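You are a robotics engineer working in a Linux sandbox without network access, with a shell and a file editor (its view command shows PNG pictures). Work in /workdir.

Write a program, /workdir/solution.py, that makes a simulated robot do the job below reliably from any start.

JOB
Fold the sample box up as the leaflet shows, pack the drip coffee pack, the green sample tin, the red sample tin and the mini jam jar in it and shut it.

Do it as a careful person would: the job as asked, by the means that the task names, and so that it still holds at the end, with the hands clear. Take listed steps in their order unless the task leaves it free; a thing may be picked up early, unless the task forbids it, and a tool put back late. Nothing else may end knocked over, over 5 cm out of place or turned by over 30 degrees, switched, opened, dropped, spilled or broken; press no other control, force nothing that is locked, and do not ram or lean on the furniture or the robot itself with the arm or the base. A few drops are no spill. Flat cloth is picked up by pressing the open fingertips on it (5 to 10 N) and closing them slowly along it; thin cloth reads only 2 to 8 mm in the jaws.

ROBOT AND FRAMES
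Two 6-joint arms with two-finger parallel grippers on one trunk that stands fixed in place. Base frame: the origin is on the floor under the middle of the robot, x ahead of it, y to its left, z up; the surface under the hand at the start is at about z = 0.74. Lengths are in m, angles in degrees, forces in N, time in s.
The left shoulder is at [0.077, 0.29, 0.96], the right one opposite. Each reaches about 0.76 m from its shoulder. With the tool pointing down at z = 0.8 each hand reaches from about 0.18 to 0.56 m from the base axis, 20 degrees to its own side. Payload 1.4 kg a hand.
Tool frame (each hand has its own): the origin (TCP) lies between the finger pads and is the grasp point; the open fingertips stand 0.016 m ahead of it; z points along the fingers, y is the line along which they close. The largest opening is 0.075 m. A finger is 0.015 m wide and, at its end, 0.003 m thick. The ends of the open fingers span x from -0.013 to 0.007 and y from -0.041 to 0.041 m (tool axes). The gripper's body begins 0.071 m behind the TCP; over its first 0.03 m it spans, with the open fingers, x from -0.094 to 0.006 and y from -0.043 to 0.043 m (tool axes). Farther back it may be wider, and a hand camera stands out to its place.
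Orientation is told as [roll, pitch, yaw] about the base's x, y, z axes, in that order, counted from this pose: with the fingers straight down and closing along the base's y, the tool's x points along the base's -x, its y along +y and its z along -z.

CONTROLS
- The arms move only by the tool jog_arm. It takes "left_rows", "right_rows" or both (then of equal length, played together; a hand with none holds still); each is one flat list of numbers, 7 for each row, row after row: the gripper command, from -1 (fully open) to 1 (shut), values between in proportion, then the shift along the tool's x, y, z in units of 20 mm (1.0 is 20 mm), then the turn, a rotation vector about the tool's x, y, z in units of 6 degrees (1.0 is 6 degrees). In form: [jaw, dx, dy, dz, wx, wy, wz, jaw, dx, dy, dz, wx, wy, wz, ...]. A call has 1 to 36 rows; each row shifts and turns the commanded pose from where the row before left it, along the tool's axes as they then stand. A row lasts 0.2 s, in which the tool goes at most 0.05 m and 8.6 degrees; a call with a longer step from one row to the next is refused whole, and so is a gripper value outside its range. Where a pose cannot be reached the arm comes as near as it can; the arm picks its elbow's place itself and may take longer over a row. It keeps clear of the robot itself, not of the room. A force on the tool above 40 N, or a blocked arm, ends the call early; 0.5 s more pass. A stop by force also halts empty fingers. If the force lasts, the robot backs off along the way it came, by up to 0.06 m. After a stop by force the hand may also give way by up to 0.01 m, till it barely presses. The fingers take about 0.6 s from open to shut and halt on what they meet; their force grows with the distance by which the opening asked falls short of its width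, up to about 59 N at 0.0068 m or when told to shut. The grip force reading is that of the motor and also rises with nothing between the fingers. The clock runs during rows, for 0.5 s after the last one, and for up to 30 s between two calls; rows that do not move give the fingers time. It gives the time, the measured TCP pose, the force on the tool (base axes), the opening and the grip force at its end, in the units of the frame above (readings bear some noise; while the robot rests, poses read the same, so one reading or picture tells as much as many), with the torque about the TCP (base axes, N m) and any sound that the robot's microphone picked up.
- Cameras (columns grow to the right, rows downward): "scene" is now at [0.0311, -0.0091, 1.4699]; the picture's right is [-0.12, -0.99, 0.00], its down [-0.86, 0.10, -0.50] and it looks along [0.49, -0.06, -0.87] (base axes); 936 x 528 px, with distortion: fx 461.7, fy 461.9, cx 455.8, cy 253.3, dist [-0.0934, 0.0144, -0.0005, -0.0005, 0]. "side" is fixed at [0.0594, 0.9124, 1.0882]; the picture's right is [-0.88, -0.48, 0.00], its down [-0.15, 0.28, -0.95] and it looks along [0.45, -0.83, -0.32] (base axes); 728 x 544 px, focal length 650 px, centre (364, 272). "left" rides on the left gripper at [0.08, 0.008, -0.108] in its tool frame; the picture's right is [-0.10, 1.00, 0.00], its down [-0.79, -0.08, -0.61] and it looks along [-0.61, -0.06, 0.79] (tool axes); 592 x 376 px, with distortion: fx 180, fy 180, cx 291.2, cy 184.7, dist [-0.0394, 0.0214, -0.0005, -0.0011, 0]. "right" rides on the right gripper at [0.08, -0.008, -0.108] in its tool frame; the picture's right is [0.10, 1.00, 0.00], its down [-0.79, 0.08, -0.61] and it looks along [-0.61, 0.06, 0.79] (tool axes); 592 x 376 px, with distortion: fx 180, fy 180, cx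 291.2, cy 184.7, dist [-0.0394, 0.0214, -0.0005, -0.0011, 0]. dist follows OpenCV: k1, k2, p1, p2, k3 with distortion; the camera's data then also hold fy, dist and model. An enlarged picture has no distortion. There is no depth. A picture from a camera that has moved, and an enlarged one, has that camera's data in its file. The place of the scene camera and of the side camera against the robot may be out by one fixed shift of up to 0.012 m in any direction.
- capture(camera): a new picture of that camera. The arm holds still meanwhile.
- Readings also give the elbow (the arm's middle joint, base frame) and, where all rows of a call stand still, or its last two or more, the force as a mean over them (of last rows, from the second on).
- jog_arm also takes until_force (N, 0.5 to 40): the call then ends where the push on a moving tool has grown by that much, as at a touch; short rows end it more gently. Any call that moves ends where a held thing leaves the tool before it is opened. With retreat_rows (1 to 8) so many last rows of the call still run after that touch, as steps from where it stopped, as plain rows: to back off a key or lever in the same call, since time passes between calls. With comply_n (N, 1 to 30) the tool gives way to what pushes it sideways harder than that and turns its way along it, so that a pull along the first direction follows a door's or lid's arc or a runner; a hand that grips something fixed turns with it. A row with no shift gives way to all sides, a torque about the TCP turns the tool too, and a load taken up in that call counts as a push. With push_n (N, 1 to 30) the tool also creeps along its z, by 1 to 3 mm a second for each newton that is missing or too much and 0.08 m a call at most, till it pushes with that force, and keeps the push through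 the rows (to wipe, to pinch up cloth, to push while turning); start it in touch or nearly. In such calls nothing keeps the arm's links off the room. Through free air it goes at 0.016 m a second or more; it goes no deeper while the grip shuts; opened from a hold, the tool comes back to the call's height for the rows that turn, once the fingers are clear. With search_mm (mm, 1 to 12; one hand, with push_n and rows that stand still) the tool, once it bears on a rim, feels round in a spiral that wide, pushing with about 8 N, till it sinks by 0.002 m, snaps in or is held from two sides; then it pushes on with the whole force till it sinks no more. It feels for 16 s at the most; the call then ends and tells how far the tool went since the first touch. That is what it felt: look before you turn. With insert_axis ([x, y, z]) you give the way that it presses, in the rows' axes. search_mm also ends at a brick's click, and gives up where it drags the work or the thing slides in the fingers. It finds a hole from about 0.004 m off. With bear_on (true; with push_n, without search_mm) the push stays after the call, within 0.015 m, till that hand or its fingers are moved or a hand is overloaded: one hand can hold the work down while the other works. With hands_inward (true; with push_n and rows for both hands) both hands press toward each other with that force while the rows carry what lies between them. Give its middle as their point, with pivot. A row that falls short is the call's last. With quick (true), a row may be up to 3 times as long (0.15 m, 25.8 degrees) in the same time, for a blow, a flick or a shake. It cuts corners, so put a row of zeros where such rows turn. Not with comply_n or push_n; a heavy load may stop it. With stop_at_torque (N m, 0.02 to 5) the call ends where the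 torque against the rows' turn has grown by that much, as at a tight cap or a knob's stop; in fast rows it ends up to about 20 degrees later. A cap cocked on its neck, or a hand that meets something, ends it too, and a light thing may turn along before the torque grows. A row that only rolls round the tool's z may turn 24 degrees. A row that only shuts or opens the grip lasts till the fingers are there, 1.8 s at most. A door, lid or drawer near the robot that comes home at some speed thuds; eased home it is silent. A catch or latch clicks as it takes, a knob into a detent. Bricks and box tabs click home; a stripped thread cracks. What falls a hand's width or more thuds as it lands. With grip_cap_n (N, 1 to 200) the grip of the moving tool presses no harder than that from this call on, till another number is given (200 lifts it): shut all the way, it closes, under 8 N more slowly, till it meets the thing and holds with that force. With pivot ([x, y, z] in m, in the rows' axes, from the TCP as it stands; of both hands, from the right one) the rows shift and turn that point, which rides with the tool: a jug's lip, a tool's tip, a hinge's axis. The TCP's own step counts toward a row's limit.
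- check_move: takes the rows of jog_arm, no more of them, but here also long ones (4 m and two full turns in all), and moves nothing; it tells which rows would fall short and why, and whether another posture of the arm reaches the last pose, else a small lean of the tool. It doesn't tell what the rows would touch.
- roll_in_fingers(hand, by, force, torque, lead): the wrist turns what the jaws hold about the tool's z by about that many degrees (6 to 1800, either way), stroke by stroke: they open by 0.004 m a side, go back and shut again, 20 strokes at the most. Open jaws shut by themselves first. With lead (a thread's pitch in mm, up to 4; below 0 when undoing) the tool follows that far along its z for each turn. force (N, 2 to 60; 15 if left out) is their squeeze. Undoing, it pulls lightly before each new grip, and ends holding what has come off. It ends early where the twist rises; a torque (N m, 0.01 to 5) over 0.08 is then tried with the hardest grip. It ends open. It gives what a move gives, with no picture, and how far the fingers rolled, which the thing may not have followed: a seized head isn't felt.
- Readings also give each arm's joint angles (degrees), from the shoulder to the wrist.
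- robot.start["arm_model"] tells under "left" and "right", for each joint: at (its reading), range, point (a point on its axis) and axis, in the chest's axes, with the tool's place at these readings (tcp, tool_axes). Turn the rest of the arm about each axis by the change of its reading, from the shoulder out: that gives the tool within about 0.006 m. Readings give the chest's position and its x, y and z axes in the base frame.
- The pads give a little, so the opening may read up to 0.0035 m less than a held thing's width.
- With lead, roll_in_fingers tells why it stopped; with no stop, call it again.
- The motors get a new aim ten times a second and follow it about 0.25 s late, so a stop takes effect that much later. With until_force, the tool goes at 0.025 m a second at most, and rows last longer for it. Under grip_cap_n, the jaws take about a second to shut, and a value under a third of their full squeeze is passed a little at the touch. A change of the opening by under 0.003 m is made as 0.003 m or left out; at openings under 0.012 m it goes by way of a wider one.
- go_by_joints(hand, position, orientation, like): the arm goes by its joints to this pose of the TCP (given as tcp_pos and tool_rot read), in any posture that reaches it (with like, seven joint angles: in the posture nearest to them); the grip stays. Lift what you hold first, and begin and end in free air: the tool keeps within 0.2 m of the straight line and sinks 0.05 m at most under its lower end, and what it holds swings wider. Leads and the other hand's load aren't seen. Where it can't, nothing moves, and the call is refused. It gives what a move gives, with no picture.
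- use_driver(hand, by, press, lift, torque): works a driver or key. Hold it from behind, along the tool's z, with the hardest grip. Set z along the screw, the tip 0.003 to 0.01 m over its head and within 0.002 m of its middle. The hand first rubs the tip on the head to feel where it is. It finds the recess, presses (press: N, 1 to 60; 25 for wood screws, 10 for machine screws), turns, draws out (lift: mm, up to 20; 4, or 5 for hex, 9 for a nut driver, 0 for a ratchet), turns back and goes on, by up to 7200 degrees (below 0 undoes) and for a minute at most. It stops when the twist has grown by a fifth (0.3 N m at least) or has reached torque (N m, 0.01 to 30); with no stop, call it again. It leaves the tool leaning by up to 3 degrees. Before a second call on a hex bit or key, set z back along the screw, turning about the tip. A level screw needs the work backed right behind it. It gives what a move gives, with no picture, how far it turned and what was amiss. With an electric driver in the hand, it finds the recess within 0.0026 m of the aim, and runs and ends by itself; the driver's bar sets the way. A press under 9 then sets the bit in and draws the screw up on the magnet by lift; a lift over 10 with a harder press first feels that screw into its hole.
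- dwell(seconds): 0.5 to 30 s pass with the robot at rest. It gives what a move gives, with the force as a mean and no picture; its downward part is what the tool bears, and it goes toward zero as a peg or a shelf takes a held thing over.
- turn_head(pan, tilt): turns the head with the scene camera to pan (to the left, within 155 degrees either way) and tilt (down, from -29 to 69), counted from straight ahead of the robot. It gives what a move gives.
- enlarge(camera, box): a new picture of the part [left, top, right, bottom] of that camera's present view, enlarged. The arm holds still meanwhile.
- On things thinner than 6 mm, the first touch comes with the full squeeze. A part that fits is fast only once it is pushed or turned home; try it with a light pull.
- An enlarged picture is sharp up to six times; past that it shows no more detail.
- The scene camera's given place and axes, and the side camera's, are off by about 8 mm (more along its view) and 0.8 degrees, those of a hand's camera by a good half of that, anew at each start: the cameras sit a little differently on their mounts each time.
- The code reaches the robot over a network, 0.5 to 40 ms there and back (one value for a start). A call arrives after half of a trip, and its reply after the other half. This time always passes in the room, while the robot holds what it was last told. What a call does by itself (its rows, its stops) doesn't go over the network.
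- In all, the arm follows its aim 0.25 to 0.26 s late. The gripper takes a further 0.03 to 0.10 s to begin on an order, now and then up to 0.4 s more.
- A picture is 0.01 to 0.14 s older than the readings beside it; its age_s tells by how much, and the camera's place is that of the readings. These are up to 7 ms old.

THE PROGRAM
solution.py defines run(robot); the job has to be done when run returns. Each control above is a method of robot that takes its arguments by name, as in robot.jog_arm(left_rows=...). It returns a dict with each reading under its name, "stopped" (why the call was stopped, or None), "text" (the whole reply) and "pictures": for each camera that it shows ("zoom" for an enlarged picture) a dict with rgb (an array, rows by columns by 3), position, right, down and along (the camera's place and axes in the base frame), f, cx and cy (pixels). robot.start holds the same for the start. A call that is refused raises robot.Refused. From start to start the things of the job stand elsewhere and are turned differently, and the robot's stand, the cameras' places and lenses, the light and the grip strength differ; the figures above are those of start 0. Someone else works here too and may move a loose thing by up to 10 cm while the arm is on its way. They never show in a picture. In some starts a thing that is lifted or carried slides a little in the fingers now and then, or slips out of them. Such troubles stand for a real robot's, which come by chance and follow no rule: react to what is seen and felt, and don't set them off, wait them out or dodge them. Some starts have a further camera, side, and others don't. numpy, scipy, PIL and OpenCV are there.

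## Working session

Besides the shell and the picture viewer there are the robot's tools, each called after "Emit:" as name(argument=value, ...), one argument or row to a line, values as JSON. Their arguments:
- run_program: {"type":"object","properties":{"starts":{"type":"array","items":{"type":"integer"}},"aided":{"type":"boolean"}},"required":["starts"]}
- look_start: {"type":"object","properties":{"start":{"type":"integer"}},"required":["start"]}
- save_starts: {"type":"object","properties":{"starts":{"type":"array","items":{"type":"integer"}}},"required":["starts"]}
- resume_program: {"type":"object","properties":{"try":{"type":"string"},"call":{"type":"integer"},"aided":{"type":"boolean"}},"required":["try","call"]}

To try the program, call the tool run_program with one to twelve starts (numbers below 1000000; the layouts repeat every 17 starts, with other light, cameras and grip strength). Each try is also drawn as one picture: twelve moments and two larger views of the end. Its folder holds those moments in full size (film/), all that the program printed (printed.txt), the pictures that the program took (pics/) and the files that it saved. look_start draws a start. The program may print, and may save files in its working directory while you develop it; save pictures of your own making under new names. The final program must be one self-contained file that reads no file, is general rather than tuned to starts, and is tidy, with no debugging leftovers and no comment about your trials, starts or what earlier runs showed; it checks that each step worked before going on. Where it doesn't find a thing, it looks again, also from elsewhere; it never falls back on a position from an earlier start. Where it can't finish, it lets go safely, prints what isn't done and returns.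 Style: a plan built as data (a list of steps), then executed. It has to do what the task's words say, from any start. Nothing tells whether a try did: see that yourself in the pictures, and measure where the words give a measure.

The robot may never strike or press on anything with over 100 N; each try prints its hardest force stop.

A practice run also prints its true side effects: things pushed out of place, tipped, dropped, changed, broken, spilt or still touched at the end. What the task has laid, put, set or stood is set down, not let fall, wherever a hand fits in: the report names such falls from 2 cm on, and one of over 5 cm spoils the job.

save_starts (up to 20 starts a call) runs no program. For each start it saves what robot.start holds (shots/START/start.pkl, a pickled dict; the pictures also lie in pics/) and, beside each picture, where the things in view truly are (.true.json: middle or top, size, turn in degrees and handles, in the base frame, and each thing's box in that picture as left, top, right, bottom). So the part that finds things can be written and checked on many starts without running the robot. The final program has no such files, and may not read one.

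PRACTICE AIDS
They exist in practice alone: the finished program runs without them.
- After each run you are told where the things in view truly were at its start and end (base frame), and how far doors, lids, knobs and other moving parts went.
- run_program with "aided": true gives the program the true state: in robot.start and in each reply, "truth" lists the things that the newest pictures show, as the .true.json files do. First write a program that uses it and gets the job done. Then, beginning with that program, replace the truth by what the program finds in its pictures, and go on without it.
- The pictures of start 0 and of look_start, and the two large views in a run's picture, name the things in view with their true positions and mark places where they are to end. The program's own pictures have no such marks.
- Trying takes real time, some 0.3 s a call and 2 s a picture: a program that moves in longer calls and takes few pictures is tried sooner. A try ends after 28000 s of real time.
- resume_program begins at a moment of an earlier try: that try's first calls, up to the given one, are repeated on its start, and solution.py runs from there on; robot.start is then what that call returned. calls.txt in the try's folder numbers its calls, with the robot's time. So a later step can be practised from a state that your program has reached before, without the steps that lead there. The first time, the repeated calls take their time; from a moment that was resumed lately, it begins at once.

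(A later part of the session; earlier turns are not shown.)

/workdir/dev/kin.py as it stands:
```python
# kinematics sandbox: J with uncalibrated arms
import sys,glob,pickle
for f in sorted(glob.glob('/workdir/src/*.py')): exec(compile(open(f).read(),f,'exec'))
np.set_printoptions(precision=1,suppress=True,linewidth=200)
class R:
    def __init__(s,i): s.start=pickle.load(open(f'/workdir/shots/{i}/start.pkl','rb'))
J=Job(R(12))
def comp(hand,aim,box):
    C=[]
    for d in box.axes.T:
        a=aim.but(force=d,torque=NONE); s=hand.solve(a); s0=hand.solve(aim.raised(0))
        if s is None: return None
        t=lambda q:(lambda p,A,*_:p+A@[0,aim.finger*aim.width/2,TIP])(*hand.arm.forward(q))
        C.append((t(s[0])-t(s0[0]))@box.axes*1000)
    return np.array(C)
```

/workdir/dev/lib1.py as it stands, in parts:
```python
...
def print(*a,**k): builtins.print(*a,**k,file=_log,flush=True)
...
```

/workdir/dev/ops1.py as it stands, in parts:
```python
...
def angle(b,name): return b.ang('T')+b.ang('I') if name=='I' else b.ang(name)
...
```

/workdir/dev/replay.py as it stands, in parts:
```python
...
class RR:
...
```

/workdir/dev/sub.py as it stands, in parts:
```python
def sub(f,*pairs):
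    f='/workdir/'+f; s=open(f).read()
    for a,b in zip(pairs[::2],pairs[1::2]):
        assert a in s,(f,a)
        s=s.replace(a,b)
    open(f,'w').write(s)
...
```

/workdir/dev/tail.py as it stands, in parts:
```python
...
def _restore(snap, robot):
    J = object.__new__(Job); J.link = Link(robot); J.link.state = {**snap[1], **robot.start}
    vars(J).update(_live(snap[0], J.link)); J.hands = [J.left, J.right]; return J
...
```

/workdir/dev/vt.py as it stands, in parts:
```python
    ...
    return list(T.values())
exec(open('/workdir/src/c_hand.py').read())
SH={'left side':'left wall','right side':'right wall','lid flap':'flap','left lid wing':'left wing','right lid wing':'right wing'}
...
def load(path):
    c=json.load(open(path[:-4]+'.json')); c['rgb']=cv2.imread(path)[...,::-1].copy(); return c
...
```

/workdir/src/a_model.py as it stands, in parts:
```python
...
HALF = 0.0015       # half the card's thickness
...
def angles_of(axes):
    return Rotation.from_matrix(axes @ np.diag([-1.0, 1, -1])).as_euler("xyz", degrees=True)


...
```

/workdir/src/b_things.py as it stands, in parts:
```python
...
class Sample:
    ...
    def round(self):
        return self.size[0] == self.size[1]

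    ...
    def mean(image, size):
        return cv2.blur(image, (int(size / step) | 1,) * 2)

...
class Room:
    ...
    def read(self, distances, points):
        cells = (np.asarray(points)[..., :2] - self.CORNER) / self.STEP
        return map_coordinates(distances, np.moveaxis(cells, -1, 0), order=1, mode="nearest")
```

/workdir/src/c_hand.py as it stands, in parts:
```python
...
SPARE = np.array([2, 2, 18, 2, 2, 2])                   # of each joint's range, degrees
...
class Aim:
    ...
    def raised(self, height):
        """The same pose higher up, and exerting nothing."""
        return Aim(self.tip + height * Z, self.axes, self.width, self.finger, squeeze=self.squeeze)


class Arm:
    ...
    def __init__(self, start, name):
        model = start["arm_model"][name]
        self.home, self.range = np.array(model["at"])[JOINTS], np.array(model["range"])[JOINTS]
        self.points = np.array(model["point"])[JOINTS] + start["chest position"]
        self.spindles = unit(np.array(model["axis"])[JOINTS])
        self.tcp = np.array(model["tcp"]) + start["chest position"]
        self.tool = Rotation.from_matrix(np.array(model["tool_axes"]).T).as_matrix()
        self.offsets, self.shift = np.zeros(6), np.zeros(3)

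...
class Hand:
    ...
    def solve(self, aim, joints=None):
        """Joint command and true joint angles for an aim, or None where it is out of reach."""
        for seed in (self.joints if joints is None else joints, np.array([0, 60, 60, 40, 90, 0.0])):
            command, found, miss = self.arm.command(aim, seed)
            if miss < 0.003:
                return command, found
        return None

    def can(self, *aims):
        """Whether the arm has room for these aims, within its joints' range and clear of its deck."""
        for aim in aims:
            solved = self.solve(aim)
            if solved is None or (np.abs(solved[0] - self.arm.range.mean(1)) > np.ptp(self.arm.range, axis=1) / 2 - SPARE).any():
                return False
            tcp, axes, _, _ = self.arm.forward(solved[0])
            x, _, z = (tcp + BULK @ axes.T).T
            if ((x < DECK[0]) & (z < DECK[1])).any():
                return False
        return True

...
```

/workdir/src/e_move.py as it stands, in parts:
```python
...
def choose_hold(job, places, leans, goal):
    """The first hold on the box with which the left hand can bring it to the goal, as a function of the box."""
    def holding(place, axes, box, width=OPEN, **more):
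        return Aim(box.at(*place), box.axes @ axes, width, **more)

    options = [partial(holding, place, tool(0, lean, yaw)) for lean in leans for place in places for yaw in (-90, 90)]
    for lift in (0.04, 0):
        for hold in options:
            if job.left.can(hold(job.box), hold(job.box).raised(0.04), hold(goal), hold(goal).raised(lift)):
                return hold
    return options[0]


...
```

```bash
cd /workdir; cat src/g_front.py src/h_lid.py; cat dev/tail.py; cat dev/brief.sh
```

```text
# ---------------------------------------------------------------------- the front wall

WALLED = {"front wall": 90, "wall top": 80, "inner wall": 100, "right wall": 89, "left wall": 89,
          "right front ear": 90, "left front ear": 90}


class FrontWall:
    """Aims for the right hand on the front wall, which stands at `wall` degrees while the
    inner wall points to `inner` degrees; `reach` is measured along the inner wall."""

    def __init__(self, box):
        self.plane = Plane(box, "front wall", -0.02)

    @staticmethod
    def spot(wall, inner, reach, gap=HALF):
        """A place on the inner wall's outer face."""
        return 0.0504 * ray(wall) + 0.0066 * ray(min(inner, wall + 80)) + reach * ray(inner) - gap * ray(inner + 90)

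    def pinching(self, wall, inner, pull=0, width=0.003, squeeze=OPEN, reach=0.025, **more):
        """The inner wall lies between the fingers, which pull the front wall up."""
        plane = self.plane
        return Aim(plane.at(*self.spot(wall, inner, reach)), plane.axes(inner - 90, np.interp(inner, (45, 100), (-15, -23))), width, plane.outer,
                   plane.way(*pull * ray((wall + inner) / 2 + 90)), squeeze=squeeze, **more)

    def bending(self, wall, inner, moment, **more):
        """The fingers hold the wall top too, so that only its crease with the front wall can bend."""
        plane = self.plane
        return self.pinching(wall, inner, reach=-0.008, **more).but(
            force=plane.way(*-moment / 0.05 * ray(wall + 90)), torque=moment * np.cross(plane.out, Z))

    def astride(self, u, z, width, tilt, press=0, push=0, **more):
        """The outer fingertip, at (u, z), props the front wall; the inner one presses the inner wall down."""
        plane = self.plane
        return Aim(plane.at(u, z), plane.axes(-tilt, np.interp(tilt, (0, 30), (-25, -12))), width, plane.outer, plane.way(-push, -press),
                   np.cross(plane.way(*width * ray(-tilt)), press * Z), **more)

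    def propping(self, wall, push):
        """The inner finger leads the inner wall, the outer one follows the front wall."""
        return self.astride(*0.032 * ray(wall) - 0.003 * ray(wall + 90), 0.057, 56, push=push)

    def rolling(self, height, press):
        """The outer finger keeps the front wall upright; the inner one, at a height, presses the inner wall down."""
        u, z = -np.sqrt(max(0.037 ** 2 - (height - 0.052) ** 2, 0.0002)) - 0.009, height - 0.032
        return self.astride(0.003, 0.032, np.hypot(u, z), np.clip(np.degrees(np.arctan2(z, -u)), 12, 56), press, 5, rows=2)


def look_at_front_wall(job):
    """Measure the front wall's angle, and the inner wall's against it."""
    job.box.angle["inner wall"] = 0
    job.watch(job.right, lambda box: FrontWall(box).pinching(0, 42, 0, 0.05, 0).but(tip=box.at(-0.02, -0.215, 0.07)),
              {"front wall": (0, 95), "wall top": (4, 110)})
    return job.box.angle["front wall"], job.box.angle["wall top"]


def lift_front_wall(job, wall, bend):
    """Scoop the inner wall up and pull the front wall up by it."""
    hand, front = job.right, FrontWall(job.box)
    slope = max(42, wall + bend)
    u, z = front.spot(wall, wall + bend, 0.047) - 0.024 * ray(slope)
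    under = front.pinching(0, 42, 0, 0.05, 0).but(tip=front.plane.at(u, max(z, 0.005)))
    hand.insist(under.but(tip=under.tip + front.plane.way(0.04, 0.002)))
    hand.settle(0.003)
    hand.insist(under, step=0.012)
    hand.trim = np.zeros(6)
    hand.insist(front.pinching(wall + 3, slope, 1, 0.02, 0, rows=3), front.pinching(wall + 3, slope, 1, rows=3), rest=5, grip=15)
    hand.follow([front.pinching(*row, 3) for row in ((25, 58), (45, 69), (66, 84))], tolerance=0.006, tries=2)
    job.link.wait(3)
    free = front.pinching(36, 63, 0, 0.025, 0, rows=3)
    hand.insist(front.pinching(50, 72, 1.5), front.pinching(36, 63), free, free.but(tip=free.tip - 0.045 * free.axes[:, 2]), rest=0)


def bend_wall_top(job, wall, bend):
    """Crease the wall top, for the tabs reach their slots only where it gives way."""
    hand, front = job.right, FrontWall(job.box)
    held = front.bending(wall, wall + bend, 0, rows=3)
    around = held.but(finger=0, width=0.03, squeeze=0)
    hand.insist(around.but(tip=around.tip - 0.07 * around.axes[:, 2]), around)
    hand.settle()
    hand.insist(held, rest=5, grip=30)
    hand.trim = np.zeros(6)
    low = min(wall, 26)
    hand.follow([front.bending(low, low + angle, 0.2) for angle in (40, 62, 82)], tolerance=0.003, most=0.02)
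    job.link.wait(3)
    free = front.bending(wall, wall + 44, 0, rows=3).but(finger=0, width=0.03, squeeze=0)
    hand.insist(front.bending(wall, wall + 44, 0), free, free.but(tip=free.tip - 0.07 * free.axes[:, 2]), rest=0)


def crease_front_wall(job):
    """Bring the front wall and the wall top to stay bent; returns their angles."""
    for _ in range(7):
        wall, bend = look_at_front_wall(job)
        if wall < 22:
            lift_front_wall(job, wall, bend)
        elif bend < 33:
            bend_wall_top(job, wall, bend)
        else:
            return wall, bend
    raise Trouble("the front wall does not stay bent")


def raise_front_wall(job, wall, bend):
    """Push the front wall upright, against the ears."""
    hand, front = job.right, FrontWall(job.box)
    u, z = front.spot(wall, wall + bend, 0.035) + 0.057 * ray(-56)
    near = front.astride(u + 0.012, np.clip(z, 0.018, 0.028), 0.057, 56)
    hand.insist(near.but(tip=near.tip + front.plane.way(0.02, 0.04)), near, step=0.02)
    hand.settle(0.003)
    hand.trim = np.zeros(6)
    props = [front.propping(*row) for row in ((35, 2), (55, 3), (75, 4.5), (90, 6)) if row[0] > min(wall, 60) - 15]
    return hand.follow(props, NONE, 0.003, 0.012, tries=2) * (1, 1, 0)


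def roll_inner_wall(job, offset):
    """Roll the inner wall over the ears; tells whether it went down behind them.

    It presses the side walls upright by their ears, which takes a while.  Where it then
    rests on the ears, the press is eased, so that they spring back to the front wall."""
    hand, front = job.right, FrontWall(job.box)
    press, low, held = 0, None, 0
    for _ in range(130):
        height = front.plane.of(hand.tip(-front.plane.outer))[1]
        if height < 0.04:
            return front.plane.of(hand.tip(front.plane.outer))[0] < 0.025
        if low is not None:
            press = min(press - 1, 4)
            low = low if press > 0 and height < low + 0.004 else None
        elif press < 13:
            press, held = min(press + 2, 13), 0
        else:
            held += 8 if height < 0.055 else 1
            low = height if held > 30 else None
        aim = front.rolling(height - 0.006 if low is None else low + 0.006, press)
        hand.insist(hand.bearable(aim.but(tip=aim.tip + offset), 0.08), rest=0, step=0.02, grip=30)
    return False


def pinch_front_wall(job, heard):
    """Pinch the inner wall upright and stroke it down into its slots; tells whether the fingers held it."""
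    hand, front = job.right, FrontWall(job.box)

    def astride(height, width, tilt=-3, **more):
        return front.astride(front.plane.of(hand.tip(front.plane.outer))[0], height, width, tilt, **more)

    hand.insist(astride(0.016, 0.04, 12, press=4, rows=2))
    job.left.let_go()
    job.park(job.left)
    strokes = 0
    for tilt in (0, -3, 3, -3, -6, 0, 3, -3, 0, -6):
        if job.link.clicks >= heard + 2 or strokes == 4:
            break
        hand.follow([astride(0.015, min(hand.width + 0.009, 0.03), tilt, rows=2)], NONE, 0.005, 0.008, tries=2)
        hand.insist(astride(0.015, 0.01, tilt, squeeze=OPEN, rows=4), rest=7, grip=24)
        if hand.width < 0.0075:
            return False
        if hand.width < 0.0115:
            light, strokes = hand.width - 0.0002 * strokes, strokes + 1
            hand.insist(astride(0.015, 0.018, rows=2), astride(0.03, 0.018, rows=2))
            hand.insist(astride(0.03, light, rows=4), rest=4)
            drag = min(8 + 1.2 * job.link.state["right_grasp_force"], 24)
            hand.move(astride(0.024, light, rows=4).but(force=-drag * Z), rest=2)
    return strokes > 0


def press_front_wall(job, heard):
    """Press on the wall top till both tabs have clicked; tells whether the wall is fast."""
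    def ridge(box):
        return FrontWall(box).astride(-0.003, 0.053, 0.002, 0)

    hand = job.right
    for press in (14, 22, 30):
        if job.link.clicks >= heard + 2:
            break
        job.watch(hand, lambda box: ridge(box).raised(0.04), {"front wall": (30, 95)})
        if job.box.angle["front wall"] < 78:
            return False
        aim = ridge(job.box)
        hand.insist(aim.raised(0.01))
        hand.settle()
        hand.move(aim.but(force=-5 * Z, rows=2), hand.bearable(aim.but(force=-press * Z)), step=0.01, rest=6)
        hand.let_go(0.04)
    return True


def close_front_wall(job):
    hand, heard = job.right, job.link.clicks
    for _ in range(5):
        hold_base(job)
        seated = roll_inner_wall(job, raise_front_wall(job, *crease_front_wall(job))) and pinch_front_wall(job, heard)
        free = hand.here(width=OPEN, rows=4)
        hand.insist(hand.here(), free, free.raised(0.08))
        job.park(job.left)
        job.box.angle.update(WALLED)
        fast = seated and press_front_wall(job, heard)
        job.park(hand)
        job.box.angle.update(WALLED if fast else {"front wall": 45, "wall top": 60, "inner wall": 0})
        if fast:
            return
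    raise Trouble("the front wall's tabs do not click home")


# ---------------------------------------------------------------------------- packing

def packing_pose(job):
    """Where the lid's edges are folded and the box is packed."""
    corners = [(0.137, 0.145), (0.137, 0.265), (0.07, 0.325), (0.09, 0.0)]
    return work_pose(job, (0.385, 0.06, -15), corners, (-0.0815, 0.205))


def is_packed(job, sample):
    """Whether the right hand's camera shows the sample standing in its place in the box."""
    x, y, yaw, leans = sample.slot
    if not job.box.contains(sample.place):
        return False
    job.watch(job.right, lambda box: grasp(box.at(x, y, HALF), box.yaw + yaw, leans[0], 0.06).raised(0.075))
    sample.place = job.box.at(x, y, HALF)
    if fit_sample(job.look(job.right), sample, 0.02) > 0.7:
        corners = job.box.of(sample.solid(sample.yaw) + sample.place)
        return bool((np.abs(corners[:, :2] - (0, 0.003)) < (0.079, 0.066)).all())
    find_samples(job, [sample])
    return False


def pack(job, name):
    """Put a sample in its place in the box."""
    sample = next(sample for sample in job.samples if sample.name == name)
    x, y, yaw, leans = sample.slot

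    def put(_, lean):
        return grasp(job.box.at(x, y, HALF), job.box.yaw + yaw, lean, OPEN)

    job.park(job.left)
    for _ in range(6):
        if is_packed(job, sample):
            return
        bring_back(job)
        if choose_grasp(job, sample, put, leans):
            carry(job, sample, put, leans, 0.072)
        else:
            set_aside(job, sample, partial(within_reach, job))
    raise Trouble(f"the {name} does not get into the box")


# ---------------------------------------------------------------------------- the lid

SPRUNG = {"back wall": 46, "lid": 20, "flap": 52}      # a lid that has not caught comes to rest about so


class Lid:
    """Aims about the lid, for the angles `back` of the back wall and `lid` of the lid's own crease."""

    def __init__(self, box, along=0.0):
        self.plane, self.flap = Plane(box, "back wall", along), np.clip(box.angle["flap"], 45, 68)

    @staticmethod
    def spot(back, lid, reach, gap=0.0):
        """A place on the lid's outer face."""
        return 0.0505 * ray(back) + reach * ray(back + lid) - gap * ray(back + lid + 90)

    def pinching(self, back, lid, pull=0, reach=0.021, width=0.003, squeeze=OPEN, **more):
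        """The flap lies between the left hand's fingers."""
        plane, total = self.plane, back + lid
        flap = total + np.interp(total, (0, 30), (self.flap, 47))
        return Aim(plane.at(*self.spot(back, lid, 0.1483) + reach * ray(flap)), plane.axes(flap - 90, -min(28, 12 + 0.3 * total)),
                   width, 0, plane.way(*pull * ray(total + 60)), squeeze=squeeze, **more)

    def pushing(self, back, lid, reach, tilt, push, gap=0.003):
        """The left hand's closed fingers push the lid."""
        plane = self.plane
        return Aim(plane.at(*self.spot(back, lid, reach, gap)), plane.axes(-tilt, np.interp(tilt, (15, 30), (-15, -28))), 0, 0,
                   plane.way(*push * ray(back + lid + 90)))

    def tucking(self, y, push=0, tilt=17, z=0.063):
        """The upright back of the right hand's closed fingers meets the flap's edge."""
        return Aim(self.plane.at(y - 0.079, z), self.plane.axes(tilt, -12), 0, 0, self.plane.way(push, 0))


def look_at_lid(job):
    """Measure the lid from behind; returns the angles of its two creases."""
    job.watch(job.left, lambda box: Lid(box).pushing(20, 0, 0.22, 40, 0), {"back wall": (0, 95), "lid": (0, 95)})
    return job.box.angle["back wall"], job.box.angle["lid"]


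def hold_box(job):
    """Hold the box down by a tin in it, leaning out of the lid's way."""
    tin = next(sample for sample in job.samples if sample.name == "green tin")
    hold_down(job, job.right, (*tin.slot[:2], HALF + tin.size[2]), job.box.axes.T @ turn(X, 45) @ tool(), 0, 11)


def lay_lid_flat(job):
    """If the lid stands up, push it back and press it to the table."""
    if job.box.angle["back wall"] < 10:
        return
    job.park(job.right, wide=True)
    back, lid = look_at_lid(job)
    if back + lid > 140:
        raise Trouble("the lid is stuck half shut")
    hand, aims = job.left, Lid(job.box)
    reach = aims.spot(back, lid, 0.135, -0.075)
    before = Aim(aims.plane.at(*reach), aims.plane.axes(0, -15), 0)
    hand.travel(before.raised(0.07), 0.26)
    pushes = [aims.pushing(*row, 0.12, 0, -push, -0.004) for *row, push in
              ((0.6 * back, lid, 1), (0.2 * back, lid, 1.5), (0, 0.7 * lid, 2), (0, 0.3 * lid, 3), (0, 0, 6))]
    hand.insist(before, *pushes, step=0.02)
    job.link.wait(5)
    hand.let_go(0.12)
    if sum(look_at_lid(job)) > 50:
        raise Trouble("the lid does not lie down")


def crease_back_wall(job):
    """Pull the lid up by its flap, till it stays high enough for a finger to get under it."""
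    hand = job.left
    for attempt in range(5):
        back, lid = look_at_lid(job)
        if back + lid > 22 - 2 * attempt:
            return back, lid
        aims = Lid(job.box)
        hand.insist(aims.pinching(back, lid, 0, 0.065, 0.03, 0))
        hand.settle(0.003)
        hand.insist(aims.pinching(back, lid, 0, 0.021, 0.03, 0), step=0.015)
        hand.settle(0.003)
        hand.insist(aims.pinching(back, lid, rows=3), rest=5, grip=12)
        hand.trim = np.zeros(6)
        hand.insist(*[aims.pinching(angle, 5, 2) for angle in np.linspace(back + 8, 65, 6)], step=0.025)
        job.link.wait(4)
        free = partial(aims.pinching, 30, 3, 0, width=0.06, squeeze=0)
        hand.insist(aims.pinching(50, 4, 1), aims.pinching(34, 3), free(rows=3), free(reach=0.085), rest=0)
        job.box.angle["back wall"] = 32
    raise Trouble("the back wall does not come up")


def swing_lid(job, back, lid):
    """Push the back wall up and the lid over, till the flap hangs above the front wall."""
    hand, aims = job.left, Lid(job.box)
    under = aims.pushing(back, lid, 0.115, 48, 0, 0.05)
    under.tip[2] = max(under.tip[2], TABLE + 0.02)
    hand.insist(under.but(tip=under.tip + aims.plane.way(0.06, 0)), under)
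    hand.trim = np.zeros(6)
    raising = [(15, 25, 0.11, 52, 1.5), (30, 25, 0.095, 54, 2), (46, 25, 0.07, 54, 2.5), (62, 25, 0.045, 52, 3.2),
               (78, 22, 0.04, 48, 3.5), (90, 18, 0.04, 45, 3.5)]
    hand.insist(*[aims.pushing(*row) for row in raising if row[0] + row[1] > back + lid + 5], step=0.025)
    job.link.wait(4)
    offset = hand.follow([aims.pushing(90, angle, reach, 42, push) for angle, reach, push in
                          ((14, 0.075, 2.5), (16, 0.125, 2), (26, 0.128, 2.2), (34, 0.125, 1.8))], tolerance=0.005, most=0.015, tries=2)
    job.link.wait(3)
    held = job.right.aim.raised(0)
    if not job.right.insist(held, held.but(tip=held.tip - 0.05 * held.axes[:, 2]), held.but(tip=held.tip - 0.12 * Y + 0.06 * Z), rest=0):
        job.park(job.right)
    hand.follow([aims.pushing(90, *row, 1.7) for row in ((45, 0.118, 38), (56, 0.108, 34), (66, 0.097, 30))],
                offset, 0.003, 0.015, tries=2)


def look_at_flap(job):
    """Measure the lid and its flap from beside the front wall."""
    job.watch(job.right, lambda box: Lid(box, -0.01).tucking(-0.135, 0, 22, 0.07), {"lid": (44, 97), "flap": (-5, 110)})
    return job.box.angle["lid"], job.box.angle["flap"]


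def lower_lid(job, angle, push, offset=NONE):
    return job.left.follow([Lid(job.box).pushing(90, angle, 0.075, 35, push)], offset, 0.003, 0.015, tries=2)


def tuck_flap(job):
    """Guide the flap in behind the front wall as the lid comes down, unless it holds the lid down already."""
    hand, offset = job.right, lower_lid(job, 64, 3)
    job.box.angle.update({"back wall": 90, "lid": 64})
    lid, _ = look_at_flap(job)
    if lid < 50 or job.box.angle["back wall"] < 78:
        raise Trouble("the lid is stuck")
    if lid > 76:
        return False
    offset = lower_lid(job, 64, 3.5, offset)
    tucking = Lid(job.box, -0.01).tucking
    hand.insist(tucking(-0.112, 0, 12))
    hand.settle(0.003)
    hand.trim = np.zeros(6)
    lead = hand.follow([tucking(*row) for row in ((-0.096, 1, 12), (-0.084, 2, 12), (-0.073, 2.5, 15), (-0.063, 2.8, 18))],
                       tolerance=0.003, most=0.012, tries=2)
    offset = lower_lid(job, 70, 5, offset)
    hand.follow([tucking(-0.063, 2.8, 19)], lead, 0.003, 0.012, tries=2)
    lower_lid(job, 80, 4, lower_lid(job, 76, 5, offset))
    hand.insist(tucking(-0.085), tucking(-0.13, z=0.07), rest=0)
    job.box.angle["lid"] = 85
    return True


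def press_lid(job, seconds):
    """Press the lid home, then lift the finger a little; returns the angle at which the lid stays."""
    pushing = Lid(job.box).pushing
    job.left.insist(pushing(90, 90, 0.075, 30, 8).but(rows=4))
    job.link.wait(seconds)
    job.left.insist(pushing(90, 90, 0.075, 30, 0), pushing(90, 68, 0.075, 35, 0))
    job.link.wait(5)
    lid, flap = look_at_flap(job)
    return lid if flap > 58 else 0


def is_shut(job):
    """Whether the scene camera sees the outline of a shut box, and card all over it."""
    view = job.stand_back()
    job.box = fit_box([view], job.box, ()) or job.box
    hull = np.zeros_like(view.card)
    cv2.fillConvexPoly(hull, cv2.convexHull(view.project(np.vstack(job.box.outlines())).round().astype(np.int32)), 1)
    card = cv2.morphologyEx(view.card, cv2.MORPH_CLOSE, np.ones((7, 7))) & cv2.dilate(hull, np.ones((25, 25)))
    return (card & hull).sum() > 0.85 * (card | hull).sum()


def shut_lid(job):
    job.park(job.right)
    hold_box(job)
    swing_lid(job, *crease_back_wall(job))
    with suppress(Trouble):
        tuck_flap(job)
        for attempt in range(6):
            lid, flap = look_at_flap(job)
            if (lid < 76 or flap < 58) and tuck_flap(job):
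                continue
            if press_lid(job, 5 + 5 * attempt) > 88.5 - attempt:
                break
    job.left.insist(*[Lid(job.box).pushing(90, angle, 0.085, tilt, 0) for angle, tilt in ((55, 36), (30, 42), (0, 45))], rest=0)
    if not is_shut(job):
        job.box.angle.update(SPRUNG)
        raise Trouble("the lid does not stay shut")


# ============ dev harness ============
import pickle, glob, time, traceback, os, copy
np.set_printoptions(precision=1, suppress=True, linewidth=220)
_log = open('log.txt', 'w'); _views = []; _truth = {}; _J = [None]; _t0 = time.time()
SH = {'left side': 'left wall', 'right side': 'right wall', 'lid flap': 'flap', 'left lid wing': 'left wing', 'right lid wing': 'right wing'}
AB = {'left wall': 'L', 'right wall': 'R', 'left front ear': 'LFe', 'right front ear': 'RFe', 'left back ear': 'LBe', 'right back ear': 'RBe', 'front wall': 'F', 'wall top': 'T', 'inner wall': 'I', 'back wall': 'B', 'lid': 'Lid', 'flap': 'Fl', 'left wing': 'LW', 'right wing': 'RW'}
def log(*a): print(f"{_J[0].link.state['time_s']:.0f}" if _J[0] else '', *a, file=_log, flush=True)
def _note(r):
    for t in r.get('truth', []):
        n = t['name'].replace('sample box ', ''); n = SH.get(n, n)
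        if n == 'sample tin':
            old = [k for k in _truth if k.startswith('tin')]
            n = min(old, key=lambda k: np.linalg.norm(np.subtract(_truth[k]['centre'], t['centre']))) if old else 'tin0'
            if old and len(old) < 2 and np.linalg.norm(np.subtract(_truth[n]['centre'], t['centre'])) > 0.04: n = 'tin1'
        _truth[n] = t
def true_box():
    if 'sample box' not in _truth: return None
    t = _truth['sample box']; b = Box(t['centre'], t['yaw'])
    for k in NAMES[1:]: b.angle[k] = _truth.get(k, {}).get('now', 0.)
    return b
def st(*names):
    b = true_box()
    if b is None: return ''
    return f"[{b.centre[0]:.3f} {b.centre[1]:.3f} y{b.yaw:.0f} t{_truth['sample box']['tilt']} " + ' '.join(f'{v}={b.angle[k]:.0f}' for k, v in AB.items() if v in names or k in names or (not names and abs(b.angle[k]) > 1.5)) + ']'
TRACE = {}; _calls = [0]; _last = ['']
def _call(self, control, _f=Link.call, **kw):
    try: r = _f(self, control, **kw)
    except self.robot.Refused as e: log('   !! refused', control, str(e)[:140]); raise
    _note(r); _calls[0] += 1
    odd = [str(v) for k, v in r.items() if ('reach' in k or k == 'stopped') and v] + [l for l in r['text'].split('\n') if l.startswith('heard')]
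    msg = ' '.join(odd).split(' (the readings')[0].split('; ')[0].replace('the force on the tool passed its limit at', 'force')[:100]
    if odd and not ('would meet' in msg and _last[0] == 'meet'): log('   !!', msg, [f.name for f in traceback.extract_stack() if f.name not in ('move', 'insist', '_call', 'follow')][-1])
    for key, (names, ax) in TRACE.items():
        if key in str(_step[0]) and control == 'jog_arm':
            J = _J[0]; h = J.left if 'left_rows' in kw else J.right; fn = [f.name for f in traceback.extract_stack() if f.name not in ('move', 'insist', '_call', 'follow', 'settle')][-1]
            if fn in ('travel', 'rise', 'hold_down', 'let_go'): continue
            tip = lambda f: (J.box.of(h.tip(f))[ax] * 1000).round().astype(int)
            log('    ', h.name[0], fn[:6], tip(1), tip(-1) if h.width > 0.002 else '', f'w{h.width * 1000:.0f} g{r[h.name + "_grasp_force"]:.0f}', ((true_box().centre - J.box.centre)[:2] * 1000).round().astype(int) if _truth else '', st(*names.split()).split(' t')[-1][:-1])
    _last[0] = 'meet' if 'would meet' in msg else ''
    return r
Link.call = _call
def _picture(self, camera):
    r = self.robot.capture(camera=camera); _note(r); p = r['pictures'][camera]; _calls[0] += 1; J = _J[0]
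    rec = dict(camera=camera, pic={**p, 'rgb': cv2.imencode('.jpg', np.asarray(p['rgb'], np.uint8), [1, 97, cv2.IMWRITE_JPEG_SAMPLING_FACTOR, cv2.IMWRITE_JPEG_SAMPLING_FACTOR_444])[1]}, truth=dict(_truth), fresh=[t['name'] for t in r.get('truth', [])], job=_snap(J, 'room'), step=_step[0])
    with open('views.pkl', 'ab') as f: pickle.dump(rec, f)
    return p
Link.picture = _picture
def _plain(o):
    if isinstance(o, (list, tuple)): return type(o)(_plain(v) for v in o)
    if isinstance(o, dict): return {k: _plain(v) for k, v in o.items()}
    if type(o).__name__ in ('Hand', 'Arm', 'Box', 'Aim', 'Sample', 'Room'): return {'__class__': type(o).__name__, **{k: _plain(v) for k, v in vars(o).items() if k not in ('link', 'tint')}}
    return copy.deepcopy(o)
def _live(o, link):
    if isinstance(o, (list, tuple)): return type(o)(_live(v, link) for v in o)
    if isinstance(o, dict) and '__class__' in o:
        x = object.__new__(globals()[o['__class__']]); vars(x).update({k: _live(v, link) for k, v in o.items() if k != '__class__'})
        if o['__class__'] == 'Hand': x.link = link
        if o['__class__'] == 'Sample': y = [s for s in samples() if s.name == x.name][0]; vars(y).update({k: v for k, v in vars(x).items() if k not in ('slot', 'grip', 'size', 'neck')}); return y
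        return x
    if isinstance(o, dict): return {k: _live(v, link) for k, v in o.items()}
    return o
def _snap(J, *skip):
    d = _plain({k: v for k, v in vars(J).items() if k not in ('link', 'hands') + skip})
    return d, {k: v for k, v in J.link.state.items() if k not in ('pictures', 'truth')}
def _restore(snap, robot):
    J = object.__new__(Job); J.link = Link(robot); J.link.state = {**snap[1], **robot.start}
    vars(J).update(_live(snap[0], J.link)); J.hands = [J.left, J.right]; return J
_step = [0]
def dev_run(robot, stop=99, extra=None, tries=1):
    first = 0
    if robot.start['time_s'] > 0:
        best = None
        for f in sorted(glob.glob('/workdir/runs/*/steps.pkl'))[::-1][:40]:
            if os.path.getsize(f) < 10: continue
            for s in pickle.load(open(f, 'rb')):
                d = abs(s['job'][1]['time_s'] - robot.start['time_s'])
                if d < 2.5 and all(np.allclose(s['job'][1][h + '_tcp_pos'], robot.start[h + '_tcp_pos'], atol=4e-3) for h in HANDS) and (best is None or d < best[0] - 1e-6): best = d, f, s
        s = best[2]; J = _J[0] = _restore(s['job'], robot); _truth.update(s['truth']); _calls[0] = s['call']
        first = [p[0] for p in PLAN].index(s['name']) if s['name'] in [p[0] for p in PLAN] else s['step']; log('resumed', best[1], s['name'], round(best[0], 2))
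    else: J = _J[0] = Job(robot)
    _note(robot.start); steps = []
    i, fails = first, []
    while True:
        name = PLAN[i][0] if i < len(PLAN) else 'end'; _step[0] = name
        steps.append(dict(step=i, name=name, job=_snap(J), truth=dict(_truth), call=_calls[0])); pickle.dump(steps, open('steps.pkl', 'wb'))
        log(f'== {i} {name} (call {_calls[0]}, real {time.time() - _t0:.0f})', st())
        if i == len(PLAN) or i >= stop: break
        try: PLAN[i][1](J); i += 1
        except Exception as e:
            log('FAILED', repr(e), [(f.name, f.lineno) for f in traceback.extract_tb(e.__traceback__)][1:], st()); fails.append(name)
            if fails.count(name) == tries or not isinstance(e, (Trouble, robot.Refused)): return
            J.clear_hands(); i = [p[0] for p in PLAN].index(GO_BACK.get(name, name))
    if extra: extra(J)
def _cal(self, views, _f=Hand.calibrate):
    e = _f(self, views)
    if len(views) > 6 or e.max() > 0.004: log('cal', self.name, len(views), self.arm.offsets, self.arm.shift * 1000, self.mount[:3] * 1000, np.degrees(self.mount[3:]), e * 1000)
    return e
Hand.calibrate = _cal
def _fit(view, box, unsure, _f=fit_box):
    with open('views.pkl', 'ab') as f: pickle.dump(dict(fit=len(view), box=_plain(box), unsure=unsure, truth=dict(_truth), step=_step[0]), f)
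    t = time.process_time(); b = _f(view, box, unsure); T = true_box()
    if b is None: log('  fit FAILED', st()); return b
    s = f'  fit {(b.centre - box.centre)[:2] * 1000} {b.yaw - box.yaw:.0f}'
    if T: s += f' err {(b.centre - T.centre)[:2] * 1000} {b.yaw - T.yaw:.1f} ' + ' '.join(f'{AB[k]}={b.angle[k]:.0f}/{T.angle[k]:.0f}' for k in NAMES[1:] if k in unsure or abs(b.angle[k] - T.angle[k]) > 6)
    else: s += ' ' + ' '.join(f'{AB[k]}={b.angle[k]:.0f}' for k in unsure)
    log(s, f'({time.process_time() - t:.1f}s)'); return b
fit_box = _fit
def true_sample(s):
    c = [t for k, t in _truth.items() if s.name.split()[-1] in k and 'centre' in t]
    return min(c, key=lambda t: np.linalg.norm(t['centre'][:2] - s.place[:2])) if c else None
def _fs(view, s, reach, twirl=9, _f=fit_sample):
    p = s.place; c = _f(view, s, reach, twirl); t = true_sample(s)
    if c < 0.9 or (t and np.linalg.norm(s.place[:2] - t['centre'][:2]) > 0.02) or (t and t['tilt']) or not t: log(f'  {s.name} {c:.2f} {s.place[:2] * 1000} moved {(s.place - p)[:2] * 1000}', f"err {(s.place[:2] - t['centre'][:2]) * 1000} z{t['centre'][2]} t{t['tilt']}" if t else '')
    return c
fit_sample = _fs
def _holds(hand, s, _f=holds):
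    ok = _f(hand, s)
    if not ok: log('  not held', hand.width)
    return ok
holds = _holds
def mark(name):
    steps = pickle.load(open('steps.pkl', 'rb')); J = _J[0]
    steps.append(dict(step=steps[-1]['step'], name=name, job=_snap(J), truth=dict(_truth), call=_calls[0])); pickle.dump(steps, open('steps.pkl', 'wb'))
    log(f'-- {name} (call {_calls[0]})')
def marked(f):
    def g(*a, **k): mark(f.__name__); return f(*a, **k)
    return g
# failures and long steps of the newest batch
n=${1:-$(ls /workdir/runs | tail -1 | cut -d_ -f1)}
python3 - $n <<'P'
import glob,re,sys
for f in sorted(glob.glob(f'/workdir/runs/{sys.argv[1]}_*/log.txt')):
    L=open(f).read().split('\n'); st=[(int(l.split()[0]),int(l.split()[2])) for l in L if ' == ' in l]
    print('##',f.split('/')[-2],' '.join(f'{b}:{c[0]-a}' for (a,b),c in zip(st,st[1:]) if c[0]-a>70),'|',[l for l in L if ' == ' in l][-1].split('(')[0], [l for l in L if ' == ' in l][-1][-34:])
    for l in L:
        if 'FAILED ' in l and 'fit' not in l.split('FAILED')[0]: print('    ',l.split('] [0.')[0][:190])
P
```

```bash
cd /workdir; python3 - <<'P'
exec(open('/workdir/dev/sub.py').read())
sub('src/c_hand.py','''    def can(self, *aims):
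        """Whether the arm has room for these aims, within its joints' range and clear of its deck."""
        for aim in aims:
            solved = self.solve(aim)
            if solved is None or (np.abs(solved[0] - self.arm.range.mean(1)) > np.ptp(self.arm.range, axis=1) / 2 - SPARE).any():
                return False
''','''    def can(self, *aims, margin=0):
        """Whether the arm has room for these aims, `margin` degrees within its joints' range and clear of its deck."""
        play = np.ptp(self.arm.range, axis=1) / 2 - np.maximum(SPARE, margin)
        for aim in aims:
            solved = self.solve(aim)
            if solved is None or (np.abs(solved[0] - self.arm.range.mean(1)) > play).any():
                return False
''')
sub('src/e_move.py','''    for lift in (0.04, 0):
        for hold in options:
            if job.left.can(hold(job.box), hold(job.box).raised(0.04), hold(goal), hold(goal).raised(lift)):
''','''    for margin, lift in ((12, 0.04), (0, 0.04), (0, 0)):
        for hold in options:
            if job.left.can(hold(job.box), hold(job.box).raised(0.04), hold(goal), hold(goal).raised(lift), margin=margin):
''')
import pickle,glob
s=pickle.load(open(sorted(glob.glob('shots/*/start.pkl'))[0],'rb'))
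print(s['arm_model']['left']['range'])
P
echo 'def run(robot): dev_run(robot, tries=3)' > /tmp/body.py; sh dev/build.sh; ls dev; cat dev/replay.py
```

```text
[[-148.0, 173.0], [-88.0, 118.0], [0.0, 0.0], [2.0, 175.0], [-88.0, 88.0], [2.0, 178.0], [-118.0, 118.0]]
brief.sh
build.sh
dry.py
fitarm.py
fitk.py
fw.sh
geom0.py
k.py
kin.py
last.sh
lib0.py
lib1.py
logs.sh
mock.py
mont.py
ops1.py
pnp.py
rect.py
replay.py
sub.py
tail.py
top.py
views.py
vt.py
# offline access to recorded views
exec(open('/workdir/dev/kin.py').read())
_s=open('/workdir/dev/tail.py').read()
import copy
exec(_s[_s.index('def _plain'):_s.index('_step = [0]')])
def recs(run,step=''):
    f=open(f'/workdir/runs/{run}/views.pkl','rb'); L=[]
    while True:
        try: r=pickle.load(f)
        except EOFError: break
        if step in str(r['step']): L.append(r)
    return L
class RR:
    def __init__(s,r,start): s.r=r; s.start=start
    def capture(s,camera): return {'pictures':{camera:{**s.r['pic'],'rgb':cv2.imdecode(s.r['pic']['rgb'],1)}}}
def job_of(r):
    return _restore(r['job'],RR(r,{}))
def view_of(r):
    J=job_of(r)
    return J,(J.overview() if r['camera']=='scene' else J.look(getattr(J,r['camera'])))
def rgb(r): return cv2.imdecode(r['pic']['rgb'],1)[...,::-1].copy()
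def sheet(ims,n=3,name='/tmp/v.png'):
    ims=list(ims)
    while len(ims)%n: ims.append(ims[0]*0)
    cv2.imwrite(name,np.vstack([np.hstack(ims[i:i+n]) for i in range(0,len(ims),n)]))
```

```bash
cd /workdir; cat > /tmp/chk.py <<'P'
exec(open('/workdir/dev/replay.py').read())
import glob,os
seen=set()
for f in sorted(glob.glob('/workdir/runs/1[3-5]*/steps.pkl'))[::-1]:
    n=int(f.split('start')[-1].split('/')[0]); lay=n%17
    if lay in seen or os.path.getsize(f)<10: continue
    S=pickle.load(open(f,'rb'))
    if not any(s['step']==7 for s in S) or not any(s['step']==14 for s in S): continue
    seen.add(lay); out=f'{n:3d} L{lay:2d} '
    for k,pose in ((5,first_pose),(7,folding_pose),(14,packing_pose)):
        c=[s for s in S if s['step']==k]
        if not c: continue
        J=_restore(c[0]['job'],RR(None,{}))
        goal=pose(J)
        if k==5: h=choose_hold(J, ((0, 0.01, HALF), (-0.04, 0.04, HALF), (-0.04, 0.12, HALF)), [0], goal)
        else:
            walls = [(0.0885 * s, 0, 0.028) for side, s in (("right", 1), ("left", -1)) if J.box.angle[side + " wall"] >= 60]
            h=choose_hold(J,walls,(0,20,-20),goal)
        j=[J.left.solve(h(b)) for b in (J.box,goal)]
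        out+=f"| {k}: {h.args[0][:2]} {angles_of(h.args[1]).round(0)} "+' '.join(f"j3={x[0][2]:.0f} j4={x[0][3]:.0f} j6={x[0][5]:.0f}" if x else 'None' for x in j)
    print(out)
P
python3 /tmp/chk.py
```

```text
 87 L 2 | 5: (0, 0.01) [  0.   0. -90.] j3=65 j4=62 j6=-95 j3=104 j4=43 j6=-97| 7: (0.0885, 0) [ 0.  0. 90.] j3=73 j4=62 j6=57 j3=75 j4=61 j6=99| 14: (0.0885, 0) [ 0.  0. 90.] j3=75 j4=61 j6=98 j3=61 j4=68 j6=102
 62 L11 | 5: (0, 0.01) [  0.   0. -90.] j3=116 j4=30 j6=-68 j3=101 j4=37 j6=-65| 7: (0.0885, 0) [  0.   0. -90.] j3=82 j4=50 j6=-67 j3=68 j4=57 j6=-65| 14: (0.0885, 0) [  0.   0. -90.] j3=72 j4=54 j6=-70 j3=56 j4=62 j6=-66
 61 L10 | 5: (0, 0.01) [  0.   0. -90.] j3=109 j4=35 j6=-75 j3=104 j4=37 j6=-81| 7: (0.0885, 0) [  0.   0. -90.] j3=87 j4=49 j6=-83 j3=66 j4=59 j6=-68| 14: (0.0885, 0) [  0.   0. -90.] j3=70 j4=57 j6=-71 j3=54 j4=65 j6=-69
 60 L 9 | 5: (0, 0.01) [  0.   0. -90.] j3=72 j4=50 j6=-29 j3=94 j4=40 j6=-21| 7: (0.0885, 0) [  0.   0. -90.] j3=72 j4=54 j6=-35 j3=65 j4=57 j6=-65| 14: (0.0885, 0) [  0.   0. -90.] j3=74 j4=53 j6=-66 j3=54 j4=63 j6=-67
 58 L 7 | 5: (0, 0.01) [  0.   0. -90.] j3=99 j4=37 j6=-84 j3=104 j4=35 j6=-64| 7: (0.0885, 0) [  0.   0. -90.] j3=71 j4=54 j6=-70 j3=70 j4=54 j6=-65| 14: (0.0885, 0) [  0.   0. -90.] j3=72 j4=53 j6=-66 j3=61 j4=59 j6=-66
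 57 L 6 | 5: (0, 0.01) [  0.   0. -90.] j3=109 j4=30 j6=-62 j3=101 j4=34 j6=-48| 7: (0.0885, 0) [  0.   0. -90.] j3=72 j4=51 j6=-57 j3=71 j4=52 j6=-66| 14: (0.0885, 0) [  0.   0. -90.] j3=77 j4=49 j6=-67 j3=58 j4=58 j6=-67
 56 L 5 | 5: (0, 0.01) [  0.   0. -90.] j3=72 j4=49 j6=-66 j3=106 j4=33 j6=-81| 7: (0.0885, 0) [  0.   0. -90.] j3=74 j4=52 j6=-83 j3=70 j4=54 j6=-65| 14: (0.0885, 0) [  0.   0. -90.] j3=72 j4=53 j6=-65 j3=58 j4=59 j6=-66
 55 L 4 | 5: (0, 0.01) [  0.   0. -90.] j3=106 j4=35 j6=-83 j3=101 j4=37 j6=-67| 7: (0.0885, 0) [  0.   0. -90.] j3=68 j4=57 j6=-71 j3=66 j4=57 j6=-68| 14: (0.0885, 0) [  0.   0. -90.] j3=68 j4=56 j6=-67 j3=56 j4=62 j6=-68
 54 L 3 | 5: (0, 0.01) [  0.   0. -90.] j3=91 j4=43 j6=-25 j3=89 j4=44 j6=-28| 7: (0.0885, 0) [  0.   0. -90.] j3=69 j4=57 j6=-35 j3=64 j4=59 j6=-69| 14: (0.0885, 0) [ 0.  0. 90.] j3=75 j4=54 j6=101 j3=62 j4=60 j6=103
 52 L 1 | 5: (0, 0.01) [  0.   0. -90.] j3=97 j4=40 j6=-43 j3=100 j4=38 j6=-56| 7: (0.0885, 0) [  0.   0. -90.] j3=72 j4=55 j6=-60 j3=72 j4=55 j6=-62| 14: (0.0885, 0) [  0.   0. -90.] j3=68 j4=57 j6=-60 j3=57 j4=62 j6=-59
 51 L 0 | 5: (0, 0.01) [  0.   0. -90.] j3=111 j4=31 j6=-55 j3=102 j4=35 j6=-51| 7: (0.0885, 0) [  0.   0. -90.] j3=79 j4=50 j6=-57 j3=70 j4=54 j6=-66| 14: (0.0885, 0) [  0.   0. -90.] j3=70 j4=54 j6=-65 j3=61 j4=59 j6=-66
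 59 L 8 | 5: (0, 0.01) [  0.   0. -90.] j3=55 j4=57 j6=-19 j3=93 j4=38 j6=-25| 7: (0.0885, 0) [  0.   0. -90.] j3=69 j4=53 j6=-33 j3=64 j4=56 j6=-65| 14: (0.0885, 0) [  0.   0. -90.] j3=72 j4=52 j6=-70 j3=50 j4=62 j6=-66
 50 L16 | 5: (0, 0.01) [  0.   0. -90.] j3=126 j4=28 j6=-66 j3=101 j4=39 j6=-66| 7: (0.0885, 0) [  0.   0. -90.] j3=70 j4=58 j6=-66 j3=67 j4=59 j6=-66| 14: (0.0885, 0) [  0.   0. -90.] j3=74 j4=56 j6=-69 j3=56 j4=65 j6=-66
 49 L15 | 5: (0, 0.01) [  0.   0. -90.] j3=105 j4=40 j6=-53 j3=87 j4=49 j6=-46| 7: (0.0885, 0) [  0. -20. -90.] j3=79 j4=44 j6=-59 j3=76 j4=53 j6=-81| 14: (0.0885, 0) [ 0.  0. 90.] j3=78 j4=57 j6=97 j3=62 j4=64 j6=98
 48 L14 | 5: (0, 0.01) [  0.   0. -90.] j3=129 j4=26 j6=-63 j3=96 j4=40 j6=-44| 7: (0.0885, 0) [  0.   0. -90.] j3=65 j4=59 j6=-50 j3=65 j4=59 j6=-67| 14: (0.0885, 0) [  0.   0. -90.] j3=68 j4=57 j6=-65 j3=52 j4=65 j6=-68
 47 L13 | 5: (0, 0.01) [  0.   0. -90.] j3=81 j4=44 j6=-65 j3=98 j4=36 j6=-46| 7: (0.0885, 0) [  0.   0. -90.] j3=67 j4=54 j6=-61 j3=69 j4=53 j6=-70| 14: (0.0885, 0) [  0.   0. -90.] j3=66 j4=55 j6=-69 j3=56 j4=59 j6=-71
 46 L12 | 5: (0, 0.01) [  0.   0. -90.] j3=108 j4=33 j6=-49 j3=102 j4=36 j6=-60| 7: (0.0885, 0) [  0.   0. -90.] j3=75 j4=52 j6=-62 j3=70 j4=54 j6=-65| 14: (0.0885, 0) [  0.   0. -90.] j3=72 j4=53 j6=-67 j3=58 j4=60 j6=-66
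```

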